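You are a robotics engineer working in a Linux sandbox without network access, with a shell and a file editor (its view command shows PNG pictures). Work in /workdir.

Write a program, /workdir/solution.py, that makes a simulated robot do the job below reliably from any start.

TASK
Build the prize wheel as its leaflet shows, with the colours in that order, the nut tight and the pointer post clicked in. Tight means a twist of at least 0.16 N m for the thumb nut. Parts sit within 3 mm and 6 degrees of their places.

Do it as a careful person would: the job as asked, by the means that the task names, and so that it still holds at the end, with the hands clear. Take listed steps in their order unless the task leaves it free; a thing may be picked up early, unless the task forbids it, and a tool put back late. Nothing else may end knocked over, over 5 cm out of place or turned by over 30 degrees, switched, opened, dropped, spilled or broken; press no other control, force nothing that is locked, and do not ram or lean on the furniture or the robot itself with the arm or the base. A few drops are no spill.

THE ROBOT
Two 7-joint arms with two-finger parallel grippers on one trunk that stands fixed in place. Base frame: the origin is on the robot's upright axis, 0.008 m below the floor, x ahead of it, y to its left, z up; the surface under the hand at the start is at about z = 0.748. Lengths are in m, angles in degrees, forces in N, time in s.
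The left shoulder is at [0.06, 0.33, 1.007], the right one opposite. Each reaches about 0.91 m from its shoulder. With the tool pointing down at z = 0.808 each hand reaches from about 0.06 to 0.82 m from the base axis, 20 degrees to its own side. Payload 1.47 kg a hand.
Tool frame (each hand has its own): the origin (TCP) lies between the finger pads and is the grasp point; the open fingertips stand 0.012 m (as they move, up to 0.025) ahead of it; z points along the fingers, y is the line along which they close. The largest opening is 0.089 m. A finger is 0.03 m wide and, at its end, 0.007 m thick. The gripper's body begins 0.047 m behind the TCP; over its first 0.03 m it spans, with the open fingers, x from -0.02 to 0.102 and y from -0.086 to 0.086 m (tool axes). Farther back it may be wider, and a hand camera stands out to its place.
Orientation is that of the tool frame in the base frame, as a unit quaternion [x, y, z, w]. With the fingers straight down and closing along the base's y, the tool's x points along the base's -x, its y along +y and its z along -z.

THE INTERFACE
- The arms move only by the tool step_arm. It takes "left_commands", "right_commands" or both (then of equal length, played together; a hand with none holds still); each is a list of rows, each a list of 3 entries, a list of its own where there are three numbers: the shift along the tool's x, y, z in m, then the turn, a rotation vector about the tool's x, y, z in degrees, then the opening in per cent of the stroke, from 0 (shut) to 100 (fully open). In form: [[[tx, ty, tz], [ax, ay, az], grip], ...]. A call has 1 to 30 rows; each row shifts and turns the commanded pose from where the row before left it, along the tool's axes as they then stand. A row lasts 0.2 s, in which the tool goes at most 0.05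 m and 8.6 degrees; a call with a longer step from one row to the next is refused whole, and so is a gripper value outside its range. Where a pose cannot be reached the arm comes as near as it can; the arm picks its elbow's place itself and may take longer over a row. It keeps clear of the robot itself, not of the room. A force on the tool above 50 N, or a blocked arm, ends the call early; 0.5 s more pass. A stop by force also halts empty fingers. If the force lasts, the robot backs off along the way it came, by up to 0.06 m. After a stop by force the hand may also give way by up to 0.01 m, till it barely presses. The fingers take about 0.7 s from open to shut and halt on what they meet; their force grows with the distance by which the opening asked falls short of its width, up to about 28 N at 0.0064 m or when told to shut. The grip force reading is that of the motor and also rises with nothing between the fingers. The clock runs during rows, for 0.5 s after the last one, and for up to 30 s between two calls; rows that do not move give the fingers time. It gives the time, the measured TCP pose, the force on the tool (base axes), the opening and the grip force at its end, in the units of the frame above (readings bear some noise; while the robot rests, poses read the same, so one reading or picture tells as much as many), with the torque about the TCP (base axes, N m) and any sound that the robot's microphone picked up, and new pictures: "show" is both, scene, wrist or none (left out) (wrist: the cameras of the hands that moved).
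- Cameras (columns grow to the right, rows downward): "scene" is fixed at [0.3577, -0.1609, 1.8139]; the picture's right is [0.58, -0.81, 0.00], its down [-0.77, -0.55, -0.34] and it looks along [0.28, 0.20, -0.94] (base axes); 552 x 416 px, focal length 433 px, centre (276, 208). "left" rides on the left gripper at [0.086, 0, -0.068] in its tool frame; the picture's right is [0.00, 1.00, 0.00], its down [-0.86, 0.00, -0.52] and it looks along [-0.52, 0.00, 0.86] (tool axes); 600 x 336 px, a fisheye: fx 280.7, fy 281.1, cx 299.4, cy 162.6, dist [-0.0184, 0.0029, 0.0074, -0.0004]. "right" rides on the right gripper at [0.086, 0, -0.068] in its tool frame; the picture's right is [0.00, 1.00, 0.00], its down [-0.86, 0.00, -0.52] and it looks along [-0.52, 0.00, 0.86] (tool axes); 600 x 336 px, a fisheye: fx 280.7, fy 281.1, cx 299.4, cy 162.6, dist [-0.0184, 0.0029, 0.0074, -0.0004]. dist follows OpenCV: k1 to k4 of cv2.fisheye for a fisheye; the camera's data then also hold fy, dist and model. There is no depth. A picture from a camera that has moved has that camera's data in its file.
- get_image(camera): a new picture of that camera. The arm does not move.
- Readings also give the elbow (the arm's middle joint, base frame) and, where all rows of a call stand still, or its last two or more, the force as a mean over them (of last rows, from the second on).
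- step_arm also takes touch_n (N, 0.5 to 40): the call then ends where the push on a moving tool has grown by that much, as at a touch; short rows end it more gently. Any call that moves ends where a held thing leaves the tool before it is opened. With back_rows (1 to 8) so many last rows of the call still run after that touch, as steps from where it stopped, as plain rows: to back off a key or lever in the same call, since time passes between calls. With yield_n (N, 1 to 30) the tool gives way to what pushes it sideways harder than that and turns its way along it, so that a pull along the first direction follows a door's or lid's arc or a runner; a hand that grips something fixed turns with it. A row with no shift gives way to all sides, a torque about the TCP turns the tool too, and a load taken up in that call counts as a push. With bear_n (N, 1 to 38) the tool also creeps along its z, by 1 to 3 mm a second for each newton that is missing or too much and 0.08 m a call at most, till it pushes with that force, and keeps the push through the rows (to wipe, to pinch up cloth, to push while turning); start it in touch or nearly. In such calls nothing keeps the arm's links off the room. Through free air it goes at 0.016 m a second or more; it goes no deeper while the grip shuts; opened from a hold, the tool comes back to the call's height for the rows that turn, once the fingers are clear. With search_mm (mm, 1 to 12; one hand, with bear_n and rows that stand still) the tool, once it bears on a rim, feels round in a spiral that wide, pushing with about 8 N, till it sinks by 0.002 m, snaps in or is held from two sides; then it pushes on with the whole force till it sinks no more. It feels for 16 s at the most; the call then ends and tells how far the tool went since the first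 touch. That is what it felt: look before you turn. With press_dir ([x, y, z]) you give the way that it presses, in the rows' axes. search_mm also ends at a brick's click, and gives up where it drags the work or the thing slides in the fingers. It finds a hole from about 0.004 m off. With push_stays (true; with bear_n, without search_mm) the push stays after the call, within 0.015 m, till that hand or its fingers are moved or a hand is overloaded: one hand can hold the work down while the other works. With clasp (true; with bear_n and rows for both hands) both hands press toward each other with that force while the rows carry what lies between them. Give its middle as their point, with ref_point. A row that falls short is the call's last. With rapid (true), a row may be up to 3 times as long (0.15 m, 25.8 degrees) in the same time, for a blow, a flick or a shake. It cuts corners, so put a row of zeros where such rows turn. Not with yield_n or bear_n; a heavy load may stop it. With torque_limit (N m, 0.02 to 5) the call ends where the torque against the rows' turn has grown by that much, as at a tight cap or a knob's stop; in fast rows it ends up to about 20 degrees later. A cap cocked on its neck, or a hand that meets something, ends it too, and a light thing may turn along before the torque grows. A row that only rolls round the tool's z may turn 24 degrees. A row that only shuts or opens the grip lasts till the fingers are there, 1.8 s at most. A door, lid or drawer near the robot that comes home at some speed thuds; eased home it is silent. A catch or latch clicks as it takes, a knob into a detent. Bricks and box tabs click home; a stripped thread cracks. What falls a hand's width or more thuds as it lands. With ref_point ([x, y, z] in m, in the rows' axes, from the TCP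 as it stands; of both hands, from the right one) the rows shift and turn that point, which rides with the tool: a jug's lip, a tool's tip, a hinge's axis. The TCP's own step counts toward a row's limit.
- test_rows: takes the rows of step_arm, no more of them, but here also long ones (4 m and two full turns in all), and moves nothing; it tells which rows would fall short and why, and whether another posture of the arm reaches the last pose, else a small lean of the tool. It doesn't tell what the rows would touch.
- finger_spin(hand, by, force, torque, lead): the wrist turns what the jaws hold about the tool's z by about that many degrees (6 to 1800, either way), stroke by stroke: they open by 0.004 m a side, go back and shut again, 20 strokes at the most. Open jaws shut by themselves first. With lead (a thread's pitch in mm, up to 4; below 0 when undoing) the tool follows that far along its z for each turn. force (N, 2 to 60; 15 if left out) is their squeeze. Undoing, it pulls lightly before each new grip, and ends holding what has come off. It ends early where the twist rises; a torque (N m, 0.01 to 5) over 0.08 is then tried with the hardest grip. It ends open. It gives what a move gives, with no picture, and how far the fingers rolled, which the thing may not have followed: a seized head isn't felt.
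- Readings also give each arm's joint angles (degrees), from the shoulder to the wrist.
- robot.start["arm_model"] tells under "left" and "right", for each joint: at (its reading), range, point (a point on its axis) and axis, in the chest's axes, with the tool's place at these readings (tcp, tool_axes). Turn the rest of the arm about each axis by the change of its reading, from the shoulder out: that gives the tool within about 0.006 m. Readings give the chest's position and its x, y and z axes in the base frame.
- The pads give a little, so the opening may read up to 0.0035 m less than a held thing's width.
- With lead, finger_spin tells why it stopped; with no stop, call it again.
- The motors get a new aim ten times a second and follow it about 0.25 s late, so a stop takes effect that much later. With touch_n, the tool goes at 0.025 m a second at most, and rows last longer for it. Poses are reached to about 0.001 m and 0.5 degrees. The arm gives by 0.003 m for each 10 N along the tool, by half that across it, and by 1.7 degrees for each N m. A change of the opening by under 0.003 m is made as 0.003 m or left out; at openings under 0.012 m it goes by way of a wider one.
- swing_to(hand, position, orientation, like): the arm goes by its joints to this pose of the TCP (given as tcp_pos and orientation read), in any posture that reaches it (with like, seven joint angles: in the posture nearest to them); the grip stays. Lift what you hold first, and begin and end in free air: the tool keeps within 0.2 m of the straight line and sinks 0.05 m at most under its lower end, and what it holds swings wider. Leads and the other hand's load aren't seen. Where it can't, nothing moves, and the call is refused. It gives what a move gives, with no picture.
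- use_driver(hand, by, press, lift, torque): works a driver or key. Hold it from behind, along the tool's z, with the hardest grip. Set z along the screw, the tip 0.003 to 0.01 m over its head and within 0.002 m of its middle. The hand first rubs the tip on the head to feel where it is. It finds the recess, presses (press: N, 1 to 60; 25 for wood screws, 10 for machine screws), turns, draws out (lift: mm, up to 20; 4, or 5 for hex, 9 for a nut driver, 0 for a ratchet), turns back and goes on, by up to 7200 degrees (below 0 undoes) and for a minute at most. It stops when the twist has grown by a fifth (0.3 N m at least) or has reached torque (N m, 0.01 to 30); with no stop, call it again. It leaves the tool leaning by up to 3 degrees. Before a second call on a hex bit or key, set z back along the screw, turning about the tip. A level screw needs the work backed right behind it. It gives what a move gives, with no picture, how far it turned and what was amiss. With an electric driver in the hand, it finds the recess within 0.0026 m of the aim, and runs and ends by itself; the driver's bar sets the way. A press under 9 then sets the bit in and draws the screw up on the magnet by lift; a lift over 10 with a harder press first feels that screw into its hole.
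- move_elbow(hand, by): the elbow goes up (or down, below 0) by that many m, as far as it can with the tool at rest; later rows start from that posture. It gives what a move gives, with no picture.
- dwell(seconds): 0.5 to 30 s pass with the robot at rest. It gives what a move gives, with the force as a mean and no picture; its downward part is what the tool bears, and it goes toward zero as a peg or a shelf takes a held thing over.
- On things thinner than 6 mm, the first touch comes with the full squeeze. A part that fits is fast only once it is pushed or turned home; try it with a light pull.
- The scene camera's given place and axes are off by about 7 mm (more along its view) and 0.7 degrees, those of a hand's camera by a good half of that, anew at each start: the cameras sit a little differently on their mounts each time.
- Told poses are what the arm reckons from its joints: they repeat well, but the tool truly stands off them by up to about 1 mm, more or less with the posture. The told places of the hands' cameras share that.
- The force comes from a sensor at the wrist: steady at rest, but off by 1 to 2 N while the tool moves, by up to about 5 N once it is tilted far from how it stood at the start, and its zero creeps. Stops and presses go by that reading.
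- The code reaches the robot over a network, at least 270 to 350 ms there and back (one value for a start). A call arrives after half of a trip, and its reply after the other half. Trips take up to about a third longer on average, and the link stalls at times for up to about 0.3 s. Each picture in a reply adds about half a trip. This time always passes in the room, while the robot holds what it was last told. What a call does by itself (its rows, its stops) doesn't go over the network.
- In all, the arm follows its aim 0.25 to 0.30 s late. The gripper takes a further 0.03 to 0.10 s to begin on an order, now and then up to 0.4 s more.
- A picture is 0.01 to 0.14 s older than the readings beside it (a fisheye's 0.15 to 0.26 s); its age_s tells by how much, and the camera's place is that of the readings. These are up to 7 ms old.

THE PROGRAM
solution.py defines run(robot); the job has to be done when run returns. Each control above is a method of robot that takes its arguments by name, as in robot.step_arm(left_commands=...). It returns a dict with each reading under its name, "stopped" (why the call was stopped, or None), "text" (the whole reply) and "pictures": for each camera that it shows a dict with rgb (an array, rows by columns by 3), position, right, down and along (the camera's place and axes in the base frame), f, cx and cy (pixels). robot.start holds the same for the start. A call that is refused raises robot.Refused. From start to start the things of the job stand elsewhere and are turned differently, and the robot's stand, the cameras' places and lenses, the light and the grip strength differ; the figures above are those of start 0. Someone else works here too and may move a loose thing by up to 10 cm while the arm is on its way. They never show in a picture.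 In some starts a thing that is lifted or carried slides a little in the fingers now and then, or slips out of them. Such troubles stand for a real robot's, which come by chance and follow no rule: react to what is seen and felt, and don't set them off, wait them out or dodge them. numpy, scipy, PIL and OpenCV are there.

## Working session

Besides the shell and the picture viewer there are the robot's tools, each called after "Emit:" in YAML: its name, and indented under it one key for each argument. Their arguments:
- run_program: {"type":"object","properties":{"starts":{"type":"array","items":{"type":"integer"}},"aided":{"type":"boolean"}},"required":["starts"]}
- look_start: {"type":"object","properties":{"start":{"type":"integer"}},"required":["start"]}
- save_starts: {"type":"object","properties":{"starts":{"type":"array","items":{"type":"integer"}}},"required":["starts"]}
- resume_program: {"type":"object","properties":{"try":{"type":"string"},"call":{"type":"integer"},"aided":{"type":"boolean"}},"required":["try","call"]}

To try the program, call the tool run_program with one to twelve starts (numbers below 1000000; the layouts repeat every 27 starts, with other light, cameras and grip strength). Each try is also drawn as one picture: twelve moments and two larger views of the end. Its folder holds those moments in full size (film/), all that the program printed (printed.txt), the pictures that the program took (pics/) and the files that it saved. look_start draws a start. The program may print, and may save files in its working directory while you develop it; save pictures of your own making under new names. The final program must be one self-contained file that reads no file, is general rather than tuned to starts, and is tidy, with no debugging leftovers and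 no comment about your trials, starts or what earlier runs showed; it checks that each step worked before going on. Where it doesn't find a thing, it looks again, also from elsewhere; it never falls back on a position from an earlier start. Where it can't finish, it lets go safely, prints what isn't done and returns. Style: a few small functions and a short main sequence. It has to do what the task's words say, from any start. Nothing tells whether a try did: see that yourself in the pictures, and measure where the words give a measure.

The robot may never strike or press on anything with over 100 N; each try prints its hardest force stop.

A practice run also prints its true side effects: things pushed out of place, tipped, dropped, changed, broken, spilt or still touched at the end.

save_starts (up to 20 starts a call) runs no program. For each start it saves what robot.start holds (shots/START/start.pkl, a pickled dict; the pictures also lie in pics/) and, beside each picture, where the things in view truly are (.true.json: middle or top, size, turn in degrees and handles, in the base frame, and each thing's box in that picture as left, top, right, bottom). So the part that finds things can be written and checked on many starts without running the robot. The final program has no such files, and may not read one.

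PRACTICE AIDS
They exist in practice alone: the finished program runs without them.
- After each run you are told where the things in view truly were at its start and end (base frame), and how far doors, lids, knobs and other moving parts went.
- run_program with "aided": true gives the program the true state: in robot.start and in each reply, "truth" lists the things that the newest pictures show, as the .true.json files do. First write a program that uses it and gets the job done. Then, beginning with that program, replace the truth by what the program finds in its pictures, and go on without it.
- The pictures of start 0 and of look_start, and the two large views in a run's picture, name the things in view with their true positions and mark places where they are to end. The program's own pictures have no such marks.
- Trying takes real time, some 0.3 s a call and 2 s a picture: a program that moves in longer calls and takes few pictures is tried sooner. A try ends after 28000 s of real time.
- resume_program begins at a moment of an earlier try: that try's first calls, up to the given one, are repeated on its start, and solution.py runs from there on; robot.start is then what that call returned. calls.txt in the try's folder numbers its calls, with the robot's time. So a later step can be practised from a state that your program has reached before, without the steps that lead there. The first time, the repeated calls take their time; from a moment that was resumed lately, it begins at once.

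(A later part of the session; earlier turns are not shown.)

Emit:
run_program:
  starts: [81012,162024,243017,324013,405021,486007,567018,648011,729014,810022,891006,972020]

```text
start 81012: the program ran to its end; ended at 979 s after 400 calls; force stops 0; side effects: none; picture: runs/048_start81012/film.png
truly, at the start (base frame, m): spindle foot middle [0.649, 0.085, 0.779], turned -87.0 degrees; thrust bearing middle [0.753, 0.227, 0.749], turned 2.0 degrees; ribbed disc middle [0.518, -0.143, 0.757], turned 13.0 degrees; red prize wedge middle [0.643, 0.368, 0.756], turned 63.0 degrees; yellow prize wedge middle [0.499, 0.346, 0.756], turned -66.0 degrees; blue prize wedge middle [0.506, 0.226, 0.756], turned 83.0 degrees; green prize wedge middle [0.636, 0.49, 0.756], turned 101.0 degrees; red prize wedge middle [0.638, 0.231, 0.756], turned -100.0 degrees; yellow prize wedge middle [0.531, 0.47, 0.756], turned 93.0 degrees; blue prize wedge middle [0.34, 0.458, 0.756], turned -142.0 degrees; green prize wedge middle [0.467, 0.124, 0.756], turned 96.0 degrees; hub cover middle [0.905, 0.406, 0.753], turned 48.0 degrees; red pointer middle [0.88, -0.207, 0.752], turned -13.0 degrees; thumb nut middle [0.754, 0.37, 0.752], turned 125.0 degrees; pointer post middle [0.759, -0.02, 0.782], turned -87.0 degrees; red plug middle [0.428, 0.667, 0.75], turned -177.0 degrees
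truly, at the end (base frame, m): spindle foot middle [0.649, 0.085, 0.779], turned -87.0 degrees; ribbed disc middle [0.619, 0.083, 0.783], turned 4.0 degrees; red prize wedge middle [0.558, 0.079, 0.787], turned 94.0 degrees; yellow prize wedge middle [0.659, 0.13, 0.787], turned -42.0 degrees; blue prize wedge middle [0.615, 0.144, 0.787], turned 4.0 degrees; green prize wedge middle [0.664, 0.044, 0.787], turned -131.0 degrees; red prize wedge middle [0.68, 0.087, 0.787], turned -86.0 degrees; yellow prize wedge middle [0.579, 0.037, 0.787], turned 139.0 degrees; blue prize wedge middle [0.623, 0.024, 0.787], turned -176.0 degrees; green prize wedge middle [0.573, 0.123, 0.787], turned 49.0 degrees; hub cover middle [0.619, 0.084, 0.792], turned 50.0 degrees; red pointer middle [0.725, 0.089, 0.816], turned -88.0 degrees; thumb nut middle [0.619, 0.084, 0.81], turned -132.0 degrees; pointer post middle [0.746, 0.09, 0.786], turned -87.0 degrees; blue plug middle [0.34, 0.658, 0.75], turned -177.0 degrees; red plug middle [0.428, 0.667, 0.75], turned -177.0 degrees

start 162024: the program ran to its end; ended at 967 s after 394 calls; force stops 0; side effects: none; picture: runs/048_start162024/film.png
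truly, at the start (base frame, m): spindle foot middle [0.644, -0.112, 0.78], turned -93.0 degrees; thrust bearing middle [0.63, 0.02, 0.75], turned 80.0 degrees; ribbed disc middle [0.592, -0.327, 0.759], turned -100.0 degrees; red prize wedge middle [0.667, 0.105, 0.758], turned 78.0 degrees; yellow prize wedge middle [0.825, 0.23, 0.758], turned -166.0 degrees; blue prize wedge middle [0.455, -0.073, 0.758], turned 81.0 degrees; green prize wedge middle [0.639, 0.293, 0.758], turned 102.0 degrees; red prize wedge middle [0.506, 0.037, 0.758], turned -105.0 degrees; yellow prize wedge middle [0.444, 0.204, 0.758], turned -82.0 degrees; blue prize wedge middle [0.675, 0.197, 0.758], turned -93.0 degrees; green prize wedge middle [0.57, 0.155, 0.758], turned -5.0 degrees; hub cover middle [0.738, 0.01, 0.754], turned 7.0 degrees; red pointer middle [0.895, -0.359, 0.753], turned -5.0 degrees; thumb nut middle [0.413, 0.074, 0.753], turned -29.0 degrees; pointer post middle [0.743, -0.228, 0.784], turned -93.0 degrees
truly, at the end (base frame, m): spindle foot middle [0.644, -0.112, 0.78], turned -93.0 degrees; ribbed disc middle [0.614, -0.111, 0.785], turned -93.0 degrees; red prize wedge middle [0.553, -0.108, 0.789], turned 87.0 degrees; yellow prize wedge middle [0.569, -0.153, 0.789], turned 132.0 degrees; blue prize wedge middle [0.616, -0.049, 0.789], turned -3.0 degrees; green prize wedge middle [0.654, -0.155, 0.789], turned -138.0 degrees; red prize wedge middle [0.675, -0.113, 0.789], turned -93.0 degrees; yellow prize wedge middle [0.658, -0.07, 0.789], turned -48.0 degrees; blue prize wedge middle [0.611, -0.172, 0.789], turned 177.0 degrees; green prize wedge middle [0.573, -0.066, 0.789], turned 43.0 degrees; hub cover middle [0.613, -0.111, 0.793],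 turned 5.0 degrees; red pointer middle [0.719, -0.116, 0.817], turned -93.0 degrees; thumb nut middle [0.613, -0.111, 0.811], turned 104.0 degrees; pointer post middle [0.74, -0.118, 0.788], turned -93.0 degrees; blue plug middle [0.393, 0.488, 0.751], turned 177.0 degrees; yellow plug middle [0.441, 0.554, 0.752], turned 177.0 degrees

start 243017: the program ran to its end; ended at 984 s after 399 calls; force stops 0; side effects: none; picture: runs/048_start243017/film.png
truly, at the start (base frame, m): spindle foot middle [0.63, -0.076, 0.783], turned -91.0 degrees; thrust bearing middle [0.732, 0.033, 0.753], turned 74.0 degrees; ribbed disc middle [0.519, -0.304, 0.762], turned -175.0 degrees; red prize wedge middle [0.649, 0.153, 0.761], turned 89.0 degrees; yellow prize wedge middle [0.381, 0.261, 0.761], turned -9.0 degrees; blue prize wedge middle [0.348, 0.118, 0.761], turned -66.0 degrees; green prize wedge middle [0.689, 0.333, 0.761], turned 3.0 degrees; red prize wedge middle [0.632, 0.065, 0.761], turned -90.0 degrees; yellow prize wedge middle [0.521, 0.281, 0.761], turned 87.0 degrees; blue prize wedge middle [0.651, 0.233, 0.761], turned -91.0 degrees; green prize wedge middle [0.504, 0.163, 0.761], turned 97.0 degrees; hub cover middle [0.734, 0.138, 0.757], turned 174.0 degrees; red pointer middle [0.698, -0.302, 0.756], turned 25.0 degrees; thumb nut middle [0.795, 0.309, 0.756], turned 79.0 degrees; pointer post middle [0.732, -0.188, 0.787], turned -91.0 degrees; red plug middle [0.448, 0.519, 0.755], turned 179.0 degrees
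truly, at the end (base frame, m): spindle foot middle [0.63, -0.076, 0.783], turned -91.0 degrees; ribbed disc middle [0.599, -0.075, 0.788], turned 180.0 degrees; red prize wedge middle [0.539, -0.075, 0.792], turned 90.0 degrees; yellow prize wedge middle [0.555, -0.118, 0.792], turned 135.0 degrees; blue prize wedge middle [0.599, -0.014, 0.792], turned 0.0 degrees; green prize wedge middle [0.642, -0.118, 0.792], turned -135.0 degrees; red prize wedge middle [0.659, -0.076, 0.792], turned -90.0 degrees; yellow prize wedge middle [0.642, -0.032, 0.792], turned -46.0 degrees; blue prize wedge middle [0.599, -0.136, 0.792], turned 180.0 degrees; green prize wedge middle [0.556, -0.032, 0.792], turned 45.0 degrees; hub cover middle [0.599, -0.076, 0.796], turned 174.0 degrees; red pointer middle [0.706, -0.078, 0.82], turned -91.0 degrees; thumb nut middle [0.599, -0.075, 0.814], turned -135.0 degrees; pointer post middle [0.726, -0.078, 0.791], turned -91.0 degrees; blue plug middle [0.36, 0.516, 0.754], turned 179.0 degrees; red plug middle [0.448, 0.519, 0.755], turned 179.0 degrees

start 324013: the program ran to its end; ended at 1052 s after 441 calls; force stops 1, the hardest at 67 N; side effects: none; picture: runs/048_start324013/film.png
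truly, at the start (base frame, m): spindle foot middle [0.666, -0.015, 0.772], turned -94.0 degrees; thrust bearing middle [0.46, 0.167, 0.742], turned 83.0 degrees; ribbed disc middle [0.567, -0.243, 0.751], turned -95.0 degrees; red prize wedge middle [0.696, 0.213, 0.75], turned 86.0 degrees; yellow prize wedge middle [0.59, 0.312, 0.75], turned -93.0 degrees; blue prize wedge middle [0.575, 0.161, 0.75], turned 64.0 degrees; green prize wedge middle [0.699, 0.412, 0.75], turned 143.0 degrees; red prize wedge middle [0.834, 0.307, 0.75], turned -5.0 degrees; yellow prize wedge middle [0.389, 0.284, 0.75], turned -109.0 degrees; blue prize wedge middle [0.72, 0.295, 0.75], turned -90.0 degrees; green prize wedge middle [0.47, -0.062, 0.75], turned -106.0 degrees; hub cover middle [0.702, 0.125, 0.746], turned 105.0 degrees; red pointer middle [0.783, -0.302, 0.745], turned 158.0 degrees; thumb nut middle [0.482, 0.24, 0.745], turned -76.0 degrees; pointer post middle [0.763, -0.132, 0.776], turned -94.0 degrees; lane divider middle [0.613, -0.424, 0.769], turned -94.0 degrees
truly, at the end (base frame, m): spindle foot middle [0.666, -0.015, 0.772], turned -94.0 degrees; ribbed disc middle [0.636, -0.013, 0.777], turned -94.0 degrees; red prize wedge middle [0.697, -0.018, 0.781], turned -94.0 degrees; yellow prize wedge middle [0.682, 0.026, 0.781], turned -49.0 degrees; blue prize wedge middle [0.641, 0.048, 0.781], turned -5.0 degrees; green prize wedge middle [0.676, -0.059, 0.781], turned -139.0 degrees; red prize wedge middle [0.576, -0.008, 0.781], turned 86.0 degrees; yellow prize wedge middle [0.59, -0.053, 0.781], turned 131.0 degrees; blue prize wedge middle [0.631, -0.074, 0.781], turned 176.0 degrees; green prize wedge middle [0.597, 0.033, 0.781], turned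 40.0 degrees; hub cover middle [0.637, -0.013, 0.785], turned 100.0 degrees; red pointer middle [0.742, -0.02, 0.809], turned -94.0 degrees; thumb nut middle [0.636, -0.013, 0.803], turned 50.0 degrees; pointer post middle [0.763, -0.022, 0.78], turned -94.0 degrees; blue plug middle [0.425, 0.589, 0.743], turned 176.0 degrees; red plug middle [0.513, 0.588, 0.744], turned 176.0 degrees
Mishap: the fingers missed the bearing
Mishap: the right arm was held up
Mishap: a part is stuck

start 405021: the program ran to its end; ended at 1042 s after 418 calls; force stops 0; side effects: none; picture: runs/048_start405021/film.png
truly, at the start (base frame, m): spindle foot middle [0.705, -0.079, 0.766], turned -94.0 degrees; thrust bearing middle [0.821, 0.014, 0.736], turned 86.0 degrees; ribbed disc middle [0.516, -0.311, 0.745], turned -33.0 degrees; red prize wedge middle [0.758, 0.334, 0.744], turned 176.0 degrees; yellow prize wedge middle [0.635, 0.239, 0.744], turned -90.0 degrees; blue prize wedge middle [0.448, -0.045, 0.744], turned 67.0 degrees; green prize wedge middle [0.416, 0.12, 0.744], turned -93.0 degrees; red prize wedge middle [0.716, 0.12, 0.744], turned 178.0 degrees; yellow prize wedge middle [0.599, 0.35, 0.744], turned -6.0 degrees; blue prize wedge middle [0.733, 0.215, 0.744], turned -95.0 degrees; green prize wedge middle [0.595, 0.129, 0.744], turned 61.0 degrees; hub cover middle [0.807, 0.123, 0.74], turned -174.0 degrees; red pointer middle [0.765, -0.352, 0.739], turned -36.0 degrees; thumb nut middle [0.859, 0.213, 0.739], turned 69.0 degrees; pointer post middle [0.802, -0.196, 0.77], turned -94.0 degrees; blue plug middle [0.463, 0.525, 0.737], turned 176.0 degrees
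truly, at the end (base frame, m): spindle foot middle [0.705, -0.079, 0.766], turned -94.0 degrees; ribbed disc middle [0.674, -0.077, 0.771], turned -3.0 degrees; red prize wedge middle [0.613, -0.075, 0.775], turned 88.0 degrees; yellow prize wedge middle [0.719, -0.037, 0.775], turned -48.0 degrees; blue prize wedge middle [0.677, -0.016, 0.775], turned -3.0 degrees; green prize wedge middle [0.715, -0.122, 0.775], turned -137.0 degrees; red prize wedge middle [0.736, -0.079, 0.775], turned -93.0 degrees; yellow prize wedge middle [0.629, -0.118, 0.775], turned 132.0 degrees; blue prize wedge middle [0.672, -0.139, 0.775], turned 177.0 degrees; green prize wedge middle [0.633, -0.033, 0.775], turned 42.0 degrees; hub cover middle [0.674, -0.077, 0.779], turned -177.0 degrees; red pointer middle [0.78, -0.084, 0.803], turned -93.0 degrees; thumb nut middle [0.674, -0.077, 0.797], turned -155.0 degrees; pointer post middle [0.801, -0.085, 0.774], turned -94.0 degrees; blue plug middle [0.463, 0.525, 0.737], turned 176.0 degrees; yellow plug middle [0.511, 0.59, 0.738], turned 176.0 degrees
Mishap: the pointer slipped out

start 486007: the program ran to its end; ended at 1376 s after 540 calls; force stops 0; side effects: none; picture: runs/048_start486007/film.png
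truly, at the start (base frame, m): spindle foot middle [0.506, -0.007, 0.776], turned 93.0 degrees; thrust bearing middle [0.761, 0.139, 0.746], turned 72.0 degrees; ribbed disc middle [0.478, -0.268, 0.755], turned 26.0 degrees; red prize wedge middle [0.656, 0.23, 0.754], turned 94.0 degrees; yellow prize wedge middle [0.513, 0.318, 0.754], turned -63.0 degrees; blue prize wedge middle [0.562, 0.14, 0.754], turned -91.0 degrees; green prize wedge middle [0.75, 0.377, 0.754], turned 80.0 degrees; red prize wedge middle [0.67, 0.137, 0.754], turned -83.0 degrees; yellow prize wedge middle [0.534, 0.434, 0.754], turned -159.0 degrees; blue prize wedge middle [0.652, 0.31, 0.754], turned -86.0 degrees; green prize wedge middle [0.543, 0.223, 0.754], turned 94.0 degrees; hub cover middle [0.643, 0.399, 0.75], turned 70.0 degrees; red pointer middle [0.92, -0.217, 0.749], turned 140.0 degrees; thumb nut middle [0.677, 0.04, 0.749], turned 122.0 degrees; pointer post middle [0.768, -0.103, 0.78], turned -86.0 degrees; red plug middle [0.426, 0.577, 0.748], turned -176.0 degrees
truly, at the end (base frame, m): spindle foot middle [0.504, -0.006, 0.776], turned 94.0 degrees; ribbed disc middle [0.534, -0.004, 0.781], turned 51.0 degrees; red prize wedge middle [0.594, 0.002, 0.785], turned -84.0 degrees; yellow prize wedge middle [0.495, -0.052, 0.785], turned 141.0 degrees; blue prize wedge middle [0.54, -0.065, 0.785], turned -173.0 degrees; green prize wedge middle [0.487, 0.033, 0.785], turned 51.0 degrees; red prize wedge middle [0.473, -0.011, 0.785], turned 96.0 degrees; yellow prize wedge middle [0.573, 0.044, 0.785], turned -39.0 degrees; blue prize wedge middle [0.527, 0.056, 0.785], turned 6.0 degrees; green prize wedge middle [0.581, -0.042, 0.785], turned -129.0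 degrees; hub cover middle [0.533, -0.004, 0.789], turned 77.0 degrees; red pointer middle [0.427, -0.011, 0.814], turned 94.0 degrees; thumb nut middle [0.534, -0.004, 0.807], turned -108.0 degrees; pointer post middle [0.407, -0.012, 0.784], turned -86.0 degrees; blue plug middle [0.338, 0.567, 0.747], turned -176.0 degrees; red plug middle [0.426, 0.577, 0.748], turned -176.0 degrees
Mishap: the post slipped out
Mishap: the fingers missed the post
Mishap: the fingers missed the post
Mishap: the hand met something above the post

start 567018: the program ran to its end; ended at 961 s after 390 calls; force stops 0; side effects: none; picture: runs/048_start567018/film.png
truly, at the start (base frame, m): spindle foot middle [0.671, -0.016, 0.772], turned -84.0 degrees; thrust bearing middle [0.744, 0.282, 0.742], turned 9.0 degrees; ribbed disc middle [0.601, -0.261, 0.751], turned 75.0 degrees; red prize wedge middle [0.659, 0.214, 0.75], turned 96.0 degrees; yellow prize wedge middle [0.544, 0.285, 0.75], turned -86.0 degrees; blue prize wedge middle [0.453, 0.061, 0.75], turned 75.0 degrees; green prize wedge middle [0.717, 0.411, 0.75], turned -159.0 degrees; red prize wedge middle [0.666, 0.127, 0.75], turned -80.0 degrees; yellow prize wedge middle [0.597, 0.432, 0.75], turned 64.0 degrees; blue prize wedge middle [0.65, 0.294, 0.75], turned -84.0 degrees; green prize wedge middle [0.407, 0.287, 0.75], turned -26.0 degrees; hub cover middle [0.755, 0.18, 0.746], turned 115.0 degrees; red pointer middle [0.873, -0.321, 0.745], turned -19.0 degrees; thumb nut middle [0.493, 0.158, 0.745], turned 147.0 degrees; pointer post middle [0.787, -0.113, 0.776], turned -84.0 degrees
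truly, at the end (base frame, m): spindle foot middle [0.671, -0.016, 0.772], turned -84.0 degrees; ribbed disc middle [0.64, -0.019, 0.777], turned 99.0 degrees; red prize wedge middle [0.581, -0.029, 0.781], turned 99.0 degrees; yellow prize wedge middle [0.677, 0.03, 0.781], turned -36.0 degrees; blue prize wedge middle [0.631, 0.041, 0.781], turned 9.0 degrees; green prize wedge middle [0.69, -0.055, 0.781], turned -126.0 degrees; red prize wedge middle [0.701, -0.01, 0.781], turned -81.0 degrees; yellow prize wedge middle [0.605, -0.068, 0.781], turned 144.0 degrees; blue prize wedge middle [0.65, -0.08, 0.781], turned -171.0 degrees; green prize wedge middle [0.592, 0.016, 0.781], turned 54.0 degrees; hub cover middle [0.64, -0.019, 0.785], turned 125.0 degrees; red pointer middle [0.746, -0.007, 0.809], turned -83.0 degrees; thumb nut middle [0.64, -0.019, 0.803], turned -69.0 degrees; pointer post middle [0.766, -0.005, 0.78], turned -84.0 degrees; blue plug middle [0.325, 0.535, 0.743], turned -174.0 degrees; red plug middle [0.412, 0.55, 0.744], turned -174.0 degrees

start 648011: the program ran to its end; ended at 1004 s after 413 calls; force stops 0; side effects: none; picture: runs/048_start648011/film.png
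truly, at the start (base frame, m): spindle foot middle [0.679, -0.039, 0.77], turned -93.0 degrees; thrust bearing middle [0.506, 0.176, 0.74], turned -141.0 degrees; ribbed disc middle [0.521, -0.261, 0.749], turned -98.0 degrees; red prize wedge middle [0.707, 0.189, 0.748], turned 87.0 degrees; yellow prize wedge middle [0.598, 0.276, 0.748], turned -93.0 degrees; blue prize wedge middle [0.456, -0.007, 0.748], turned -37.0 degrees; green prize wedge middle [0.697, 0.288, 0.748], turned -16.0 degrees; red prize wedge middle [0.701, 0.1, 0.748], turned -105.0 degrees; yellow prize wedge middle [0.694, 0.411, 0.748], turned 112.0 degrees; blue prize wedge middle [0.846, 0.246, 0.748], turned 66.0 degrees; green prize wedge middle [0.597, 0.188, 0.748], turned 89.0 degrees; hub cover middle [0.82, 0.364, 0.744], turned 154.0 degrees; red pointer middle [0.748, -0.34, 0.743], turned -24.0 degrees; thumb nut middle [0.406, 0.233, 0.743], turned 154.0 degrees; pointer post middle [0.776, -0.155, 0.774], turned -93.0 degrees; lane divider middle [0.629, -0.448, 0.767], turned -93.0 degrees
truly, at the end (base frame, m): spindle foot middle [0.678, -0.039, 0.77], turned -94.0 degrees; ribbed disc middle [0.648, -0.037, 0.775], turned -94.0 degrees; red prize wedge middle [0.588, -0.034, 0.779], turned 86.0 degrees; yellow prize wedge middle [0.694, 0.003, 0.779], turned -49.0 degrees; blue prize wedge middle [0.652, 0.023, 0.779], turned -4.0 degrees; green prize wedge middle [0.688, -0.083, 0.779], turned -138.0 degrees; red prize wedge middle [0.708, -0.041, 0.779], turned -94.0 degrees; yellow prize wedge middle [0.602, -0.078, 0.779], turned 132.0 degrees; blue prize wedge middle [0.644, -0.098, 0.779], turned 176.0 degrees; green prize wedge middle [0.607, 0.008, 0.779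], turned 42.0 degrees; hub cover middle [0.647, -0.037, 0.783], turned 151.0 degrees; red pointer middle [0.754, -0.044, 0.807], turned -94.0 degrees; thumb nut middle [0.648, -0.038, 0.801], turned -79.0 degrees; pointer post middle [0.775, -0.045, 0.778], turned -94.0 degrees; blue plug middle [0.432, 0.563, 0.741], turned 177.0 degrees; red plug middle [0.521, 0.562, 0.742], turned 177.0 degrees
Mishap: the fingers missed the green wedge

start 729014: the program ran to its end; ended at 956 s after 394 calls; force stops 0; side effects: none; picture: runs/048_start729014/film.png
truly, at the start (base frame, m): spindle foot middle [0.676, -0.152, 0.782], turned -96.0 degrees; thrust bearing middle [0.794, -0.037, 0.752], turned -131.0 degrees; ribbed disc middle [0.562, -0.378, 0.76], turned -125.0 degrees; red prize wedge middle [0.368, 0.06, 0.759], turned -27.0 degrees; yellow prize wedge middle [0.495, 0.113, 0.759], turned -81.0 degrees; blue prize wedge middle [0.468, -0.111, 0.759], turned -110.0 degrees; green prize wedge middle [0.755, 0.288, 0.759], turned 151.0 degrees; red prize wedge middle [0.705, 0.031, 0.759], turned -87.0 degrees; yellow prize wedge middle [0.554, 0.216, 0.759], turned -96.0 degrees; blue prize wedge middle [0.69, 0.177, 0.759], turned -84.0 degrees; green prize wedge middle [0.597, 0.066, 0.759], turned 89.0 degrees; hub cover middle [0.855, 0.177, 0.756], turned -162.0 degrees; red pointer middle [0.757, -0.418, 0.755], turned -19.0 degrees; thumb nut middle [0.806, 0.105, 0.755], turned -32.0 degrees; pointer post middle [0.767, -0.273, 0.785], turned -96.0 degrees; lane divider middle [0.604, -0.557, 0.779], turned -96.0 degrees
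truly, at the end (base frame, m): spindle foot middle [0.675, -0.152, 0.782], turned -96.0 degrees; ribbed disc middle [0.645, -0.148, 0.786], turned -97.0 degrees; red prize wedge middle [0.585, -0.141, 0.79], turned 84.0 degrees; yellow prize wedge middle [0.692, -0.111, 0.79], turned -52.0 degrees; blue prize wedge middle [0.652, -0.088, 0.79], turned -6.0 degrees; green prize wedge middle [0.683, -0.195, 0.79], turned -142.0 degrees; red prize wedge middle [0.705, -0.155, 0.79], turned -97.0 degrees; yellow prize wedge middle [0.598, -0.186, 0.79], turned 128.0 degrees; blue prize wedge middle [0.639, -0.209, 0.79], turned 173.0 degrees; green prize wedge middle [0.607, -0.101, 0.79], turned 38.0 degrees; hub cover middle [0.645, -0.148, 0.795], turned -169.0 degrees; red pointer middle [0.751, -0.16, 0.819], turned -96.0 degrees; thumb nut middle [0.645, -0.149, 0.813], turned 102.0 degrees; pointer post middle [0.771, -0.163, 0.789], turned -96.0 degrees; blue plug middle [0.462, 0.462, 0.753], turned 174.0 degrees; yellow plug middle [0.513, 0.525, 0.754], turned 174.0 degrees

start 810022: the program ran to its end; ended at 982 s after 395 calls; force stops 0; side effects: none; picture: runs/048_start810022/film.png
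truly, at the start (base frame, m): spindle foot middle [0.681, -0.033, 0.767], turned -84.0 degrees; thrust bearing middle [0.711, -0.159, 0.737], turned 17.0 degrees; ribbed disc middle [0.548, -0.276, 0.745], turned 98.0 degrees; red prize wedge middle [0.675, 0.218, 0.744], turned 22.0 degrees; yellow prize wedge middle [0.516, 0.264, 0.744], turned -88.0 degrees; blue prize wedge middle [0.551, 0.131, 0.744], turned 114.0 degrees; green prize wedge middle [0.624, 0.363, 0.744], turned 76.0 degrees; red prize wedge middle [0.661, 0.11, 0.744], turned -81.0 degrees; yellow prize wedge middle [0.396, 0.345, 0.744], turned 115.0 degrees; blue prize wedge middle [0.751, 0.363, 0.744], turned -168.0 degrees; green prize wedge middle [0.456, -0.056, 0.744], turned 11.0 degrees; hub cover middle [0.77, 0.12, 0.741], turned 113.0 degrees; red pointer middle [0.923, -0.344, 0.74], turned 175.0 degrees; thumb nut middle [0.755, 0.285, 0.74], turned 102.0 degrees; pointer post middle [0.796, -0.132, 0.77], turned -84.0 degrees; lane divider middle [0.706, -0.53, 0.764], turned -84.0 degrees
truly, at the end (base frame, m): spindle foot middle [0.681, -0.033, 0.767], turned -84.0 degrees; ribbed disc middle [0.65, -0.036, 0.771], turned 96.0 degrees; red prize wedge middle [0.59, -0.043, 0.775], turned 97.0 degrees; yellow prize wedge middle [0.688, 0.012, 0.775], turned -38.0 degrees; blue prize wedge middle [0.643, 0.024, 0.775], turned 6.0 degrees; green prize wedge middle [0.698, -0.075, 0.775], turned -128.0 degrees; red prize wedge middle [0.711, -0.029, 0.775], turned -84.0 degrees; yellow prize wedge middle [0.613, -0.083, 0.775], turned 141.0 degrees; blue prize wedge middle [0.657, -0.097, 0.775], turned -174.0 degrees; green prize wedge middle [0.603, 0.002, 0.775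], turned 52.0 degrees; hub cover middle [0.65, -0.036, 0.78], turned 116.0 degrees; red pointer middle [0.757, -0.025, 0.804], turned -84.0 degrees; thumb nut middle [0.65, -0.036, 0.798], turned -112.0 degrees; pointer post middle [0.777, -0.023, 0.774], turned -84.0 degrees; blue plug middle [0.341, 0.522, 0.738], turned -174.0 degrees; red plug middle [0.429, 0.535, 0.738], turned -174.0 degrees
Mishap: the disc slipped out

start 891006: the program ran to its end; ended at 1041 s after 437 calls; force stops 0; side effects: none; picture: runs/048_start891006/film.png
truly, at the start (base frame, m): spindle foot middle [0.672, -0.053, 0.765], turned -84.0 degrees; thrust bearing middle [0.77, 0.231, 0.735], turned -84.0 degrees; ribbed disc middle [0.594, -0.31, 0.744], turned 164.0 degrees; red prize wedge middle [0.663, 0.177, 0.743], turned 96.0 degrees; yellow prize wedge middle [0.81, 0.359, 0.743], turned 24.0 degrees; blue prize wedge middle [0.41, 0.262, 0.743], turned -56.0 degrees; green prize wedge middle [0.648, 0.391, 0.743], turned 47.0 degrees; red prize wedge middle [0.671, 0.091, 0.743], turned -77.0 degrees; yellow prize wedge middle [0.533, 0.317, 0.743], turned -13.0 degrees; blue prize wedge middle [0.659, 0.272, 0.743], turned -98.0 degrees; green prize wedge middle [0.461, -0.002, 0.743], turned -140.0 degrees; hub cover middle [0.756, 0.14, 0.739], turned 98.0 degrees; red pointer middle [0.818, -0.287, 0.738], turned -157.0 degrees; thumb nut middle [0.552, 0.062, 0.738], turned 51.0 degrees; pointer post middle [0.786, -0.152, 0.769], turned -84.0 degrees; yellow plug middle [0.371, 0.574, 0.737], turned -174.0 degrees
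truly, at the end (base frame, m): spindle foot middle [0.672, -0.053, 0.765], turned -84.0 degrees; ribbed disc middle [0.642, -0.057, 0.77], turned -174.0 degrees; red prize wedge middle [0.581, -0.063, 0.774], turned 96.0 degrees; yellow prize wedge middle [0.604, -0.103, 0.774], turned 141.0 degrees; blue prize wedge middle [0.648, -0.117, 0.774], turned -174.0 degrees; green prize wedge middle [0.689, -0.095, 0.774], turned -129.0 degrees; red prize wedge middle [0.702, -0.05, 0.774], turned -84.0 degrees; yellow prize wedge middle [0.68, -0.009, 0.774], turned -39.0 degrees; blue prize wedge middle [0.635, 0.004, 0.774], turned 6.0 degrees; green prize wedge middle [0.594, -0.019, 0.774], turned 51.0 degrees; hub cover middle [0.642, -0.056, 0.778], turned 104.0 degrees; red pointer middle [0.748, -0.046, 0.802], turned -84.0 degrees; thumb nut middle [0.641, -0.056, 0.796], turned -124.0 degrees; pointer post middle [0.768, -0.044, 0.773], turned -84.0 degrees; blue plug middle [0.333, 0.502, 0.736], turned -174.0 degrees; red plug middle [0.421, 0.516, 0.737], turned -174.0 degrees

start 972020: the program ran to its end; ended at 996 s after 414 calls; force stops 0; side effects: none; picture: runs/048_start972020/film.png
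truly, at the start (base frame, m): spindle foot middle [0.622, 0.056, 0.776], turned -88.0 degrees; thrust bearing middle [0.719, 0.216, 0.746], turned 107.0 degrees; ribbed disc middle [0.538, -0.198, 0.754], turned -16.0 degrees; red prize wedge middle [0.63, 0.286, 0.753], turned 92.0 degrees; yellow prize wedge middle [0.325, 0.311, 0.753], turned -175.0 degrees; blue prize wedge middle [0.821, 0.39, 0.753], turned -91.0 degrees; green prize wedge middle [0.663, 0.453, 0.753], turned 99.0 degrees; red prize wedge middle [0.613, 0.19, 0.753], turned -91.0 degrees; yellow prize wedge middle [0.464, 0.423, 0.753], turned -143.0 degrees; blue prize wedge middle [0.629, 0.366, 0.753], turned -88.0 degrees; green prize wedge middle [0.451, 0.27, 0.753], turned 94.0 degrees; hub cover middle [0.438, 0.162, 0.75], turned 26.0 degrees; red pointer middle [0.81, -0.297, 0.749], turned 12.0 degrees; thumb nut middle [0.458, 0.061, 0.749], turned -93.0 degrees; pointer post middle [0.73, -0.051, 0.779], turned -88.0 degrees; lane divider middle [0.608, -0.356, 0.773], turned -88.0 degrees
truly, at the end (base frame, m): spindle foot middle [0.622, 0.056, 0.776], turned -88.0 degrees; ribbed disc middle [0.592, 0.055, 0.78], turned 2.0 degrees; red prize wedge middle [0.531, 0.052, 0.784], turned 92.0 degrees; yellow prize wedge middle [0.633, 0.099, 0.784], turned -43.0 degrees; blue prize wedge middle [0.594, -0.007, 0.784], turned -178.0 degrees; green prize wedge middle [0.636, 0.014, 0.784], turned -133.0 degrees; red prize wedge middle [0.653, 0.057, 0.784], turned -87.0 degrees; yellow prize wedge middle [0.551, 0.01, 0.784], turned 137.0 degrees; blue prize wedge middle [0.589, 0.116, 0.784], turned 2.0 degrees; green prize wedge middle [0.547, 0.096, 0.784], turned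 47.0 degrees; hub cover middle [0.592, 0.055, 0.789], turned 28.0 degrees; red pointer middle [0.698, 0.058, 0.813], turned -89.0 degrees; thumb nut middle [0.592, 0.055, 0.807], turned 23.0 degrees; pointer post middle [0.719, 0.058, 0.783], turned -88.0 degrees; blue plug middle [0.325, 0.635, 0.747], turned -178.0 degrees; red plug middle [0.413, 0.642, 0.747], turned -178.0 degrees
Mishap: the fingers missed the cover
```

```bash
cd /workdir && cmp solution.py final_v1.py && ls runs/048_start324013 && cat runs/048_start324013/printed.txt | head -40 && wc -l runs/048_start324013/calls.txt && head -5 runs/048_start324013/calls.txt | cut -c1-250
```

```text
calls.txt
film
film.png
pics
printed.txt
solution.py
Mishap: the fingers missed the bearing
Mishap: the right arm was held up
Mishap: a part is stuck
441 runs/048_start324013/calls.txt
1 2.0 s swing_to
2 4.0 s swing_to
3 6.0 s swing_to
4 8.5 s swing_to
5 11.2 s swing_to
```

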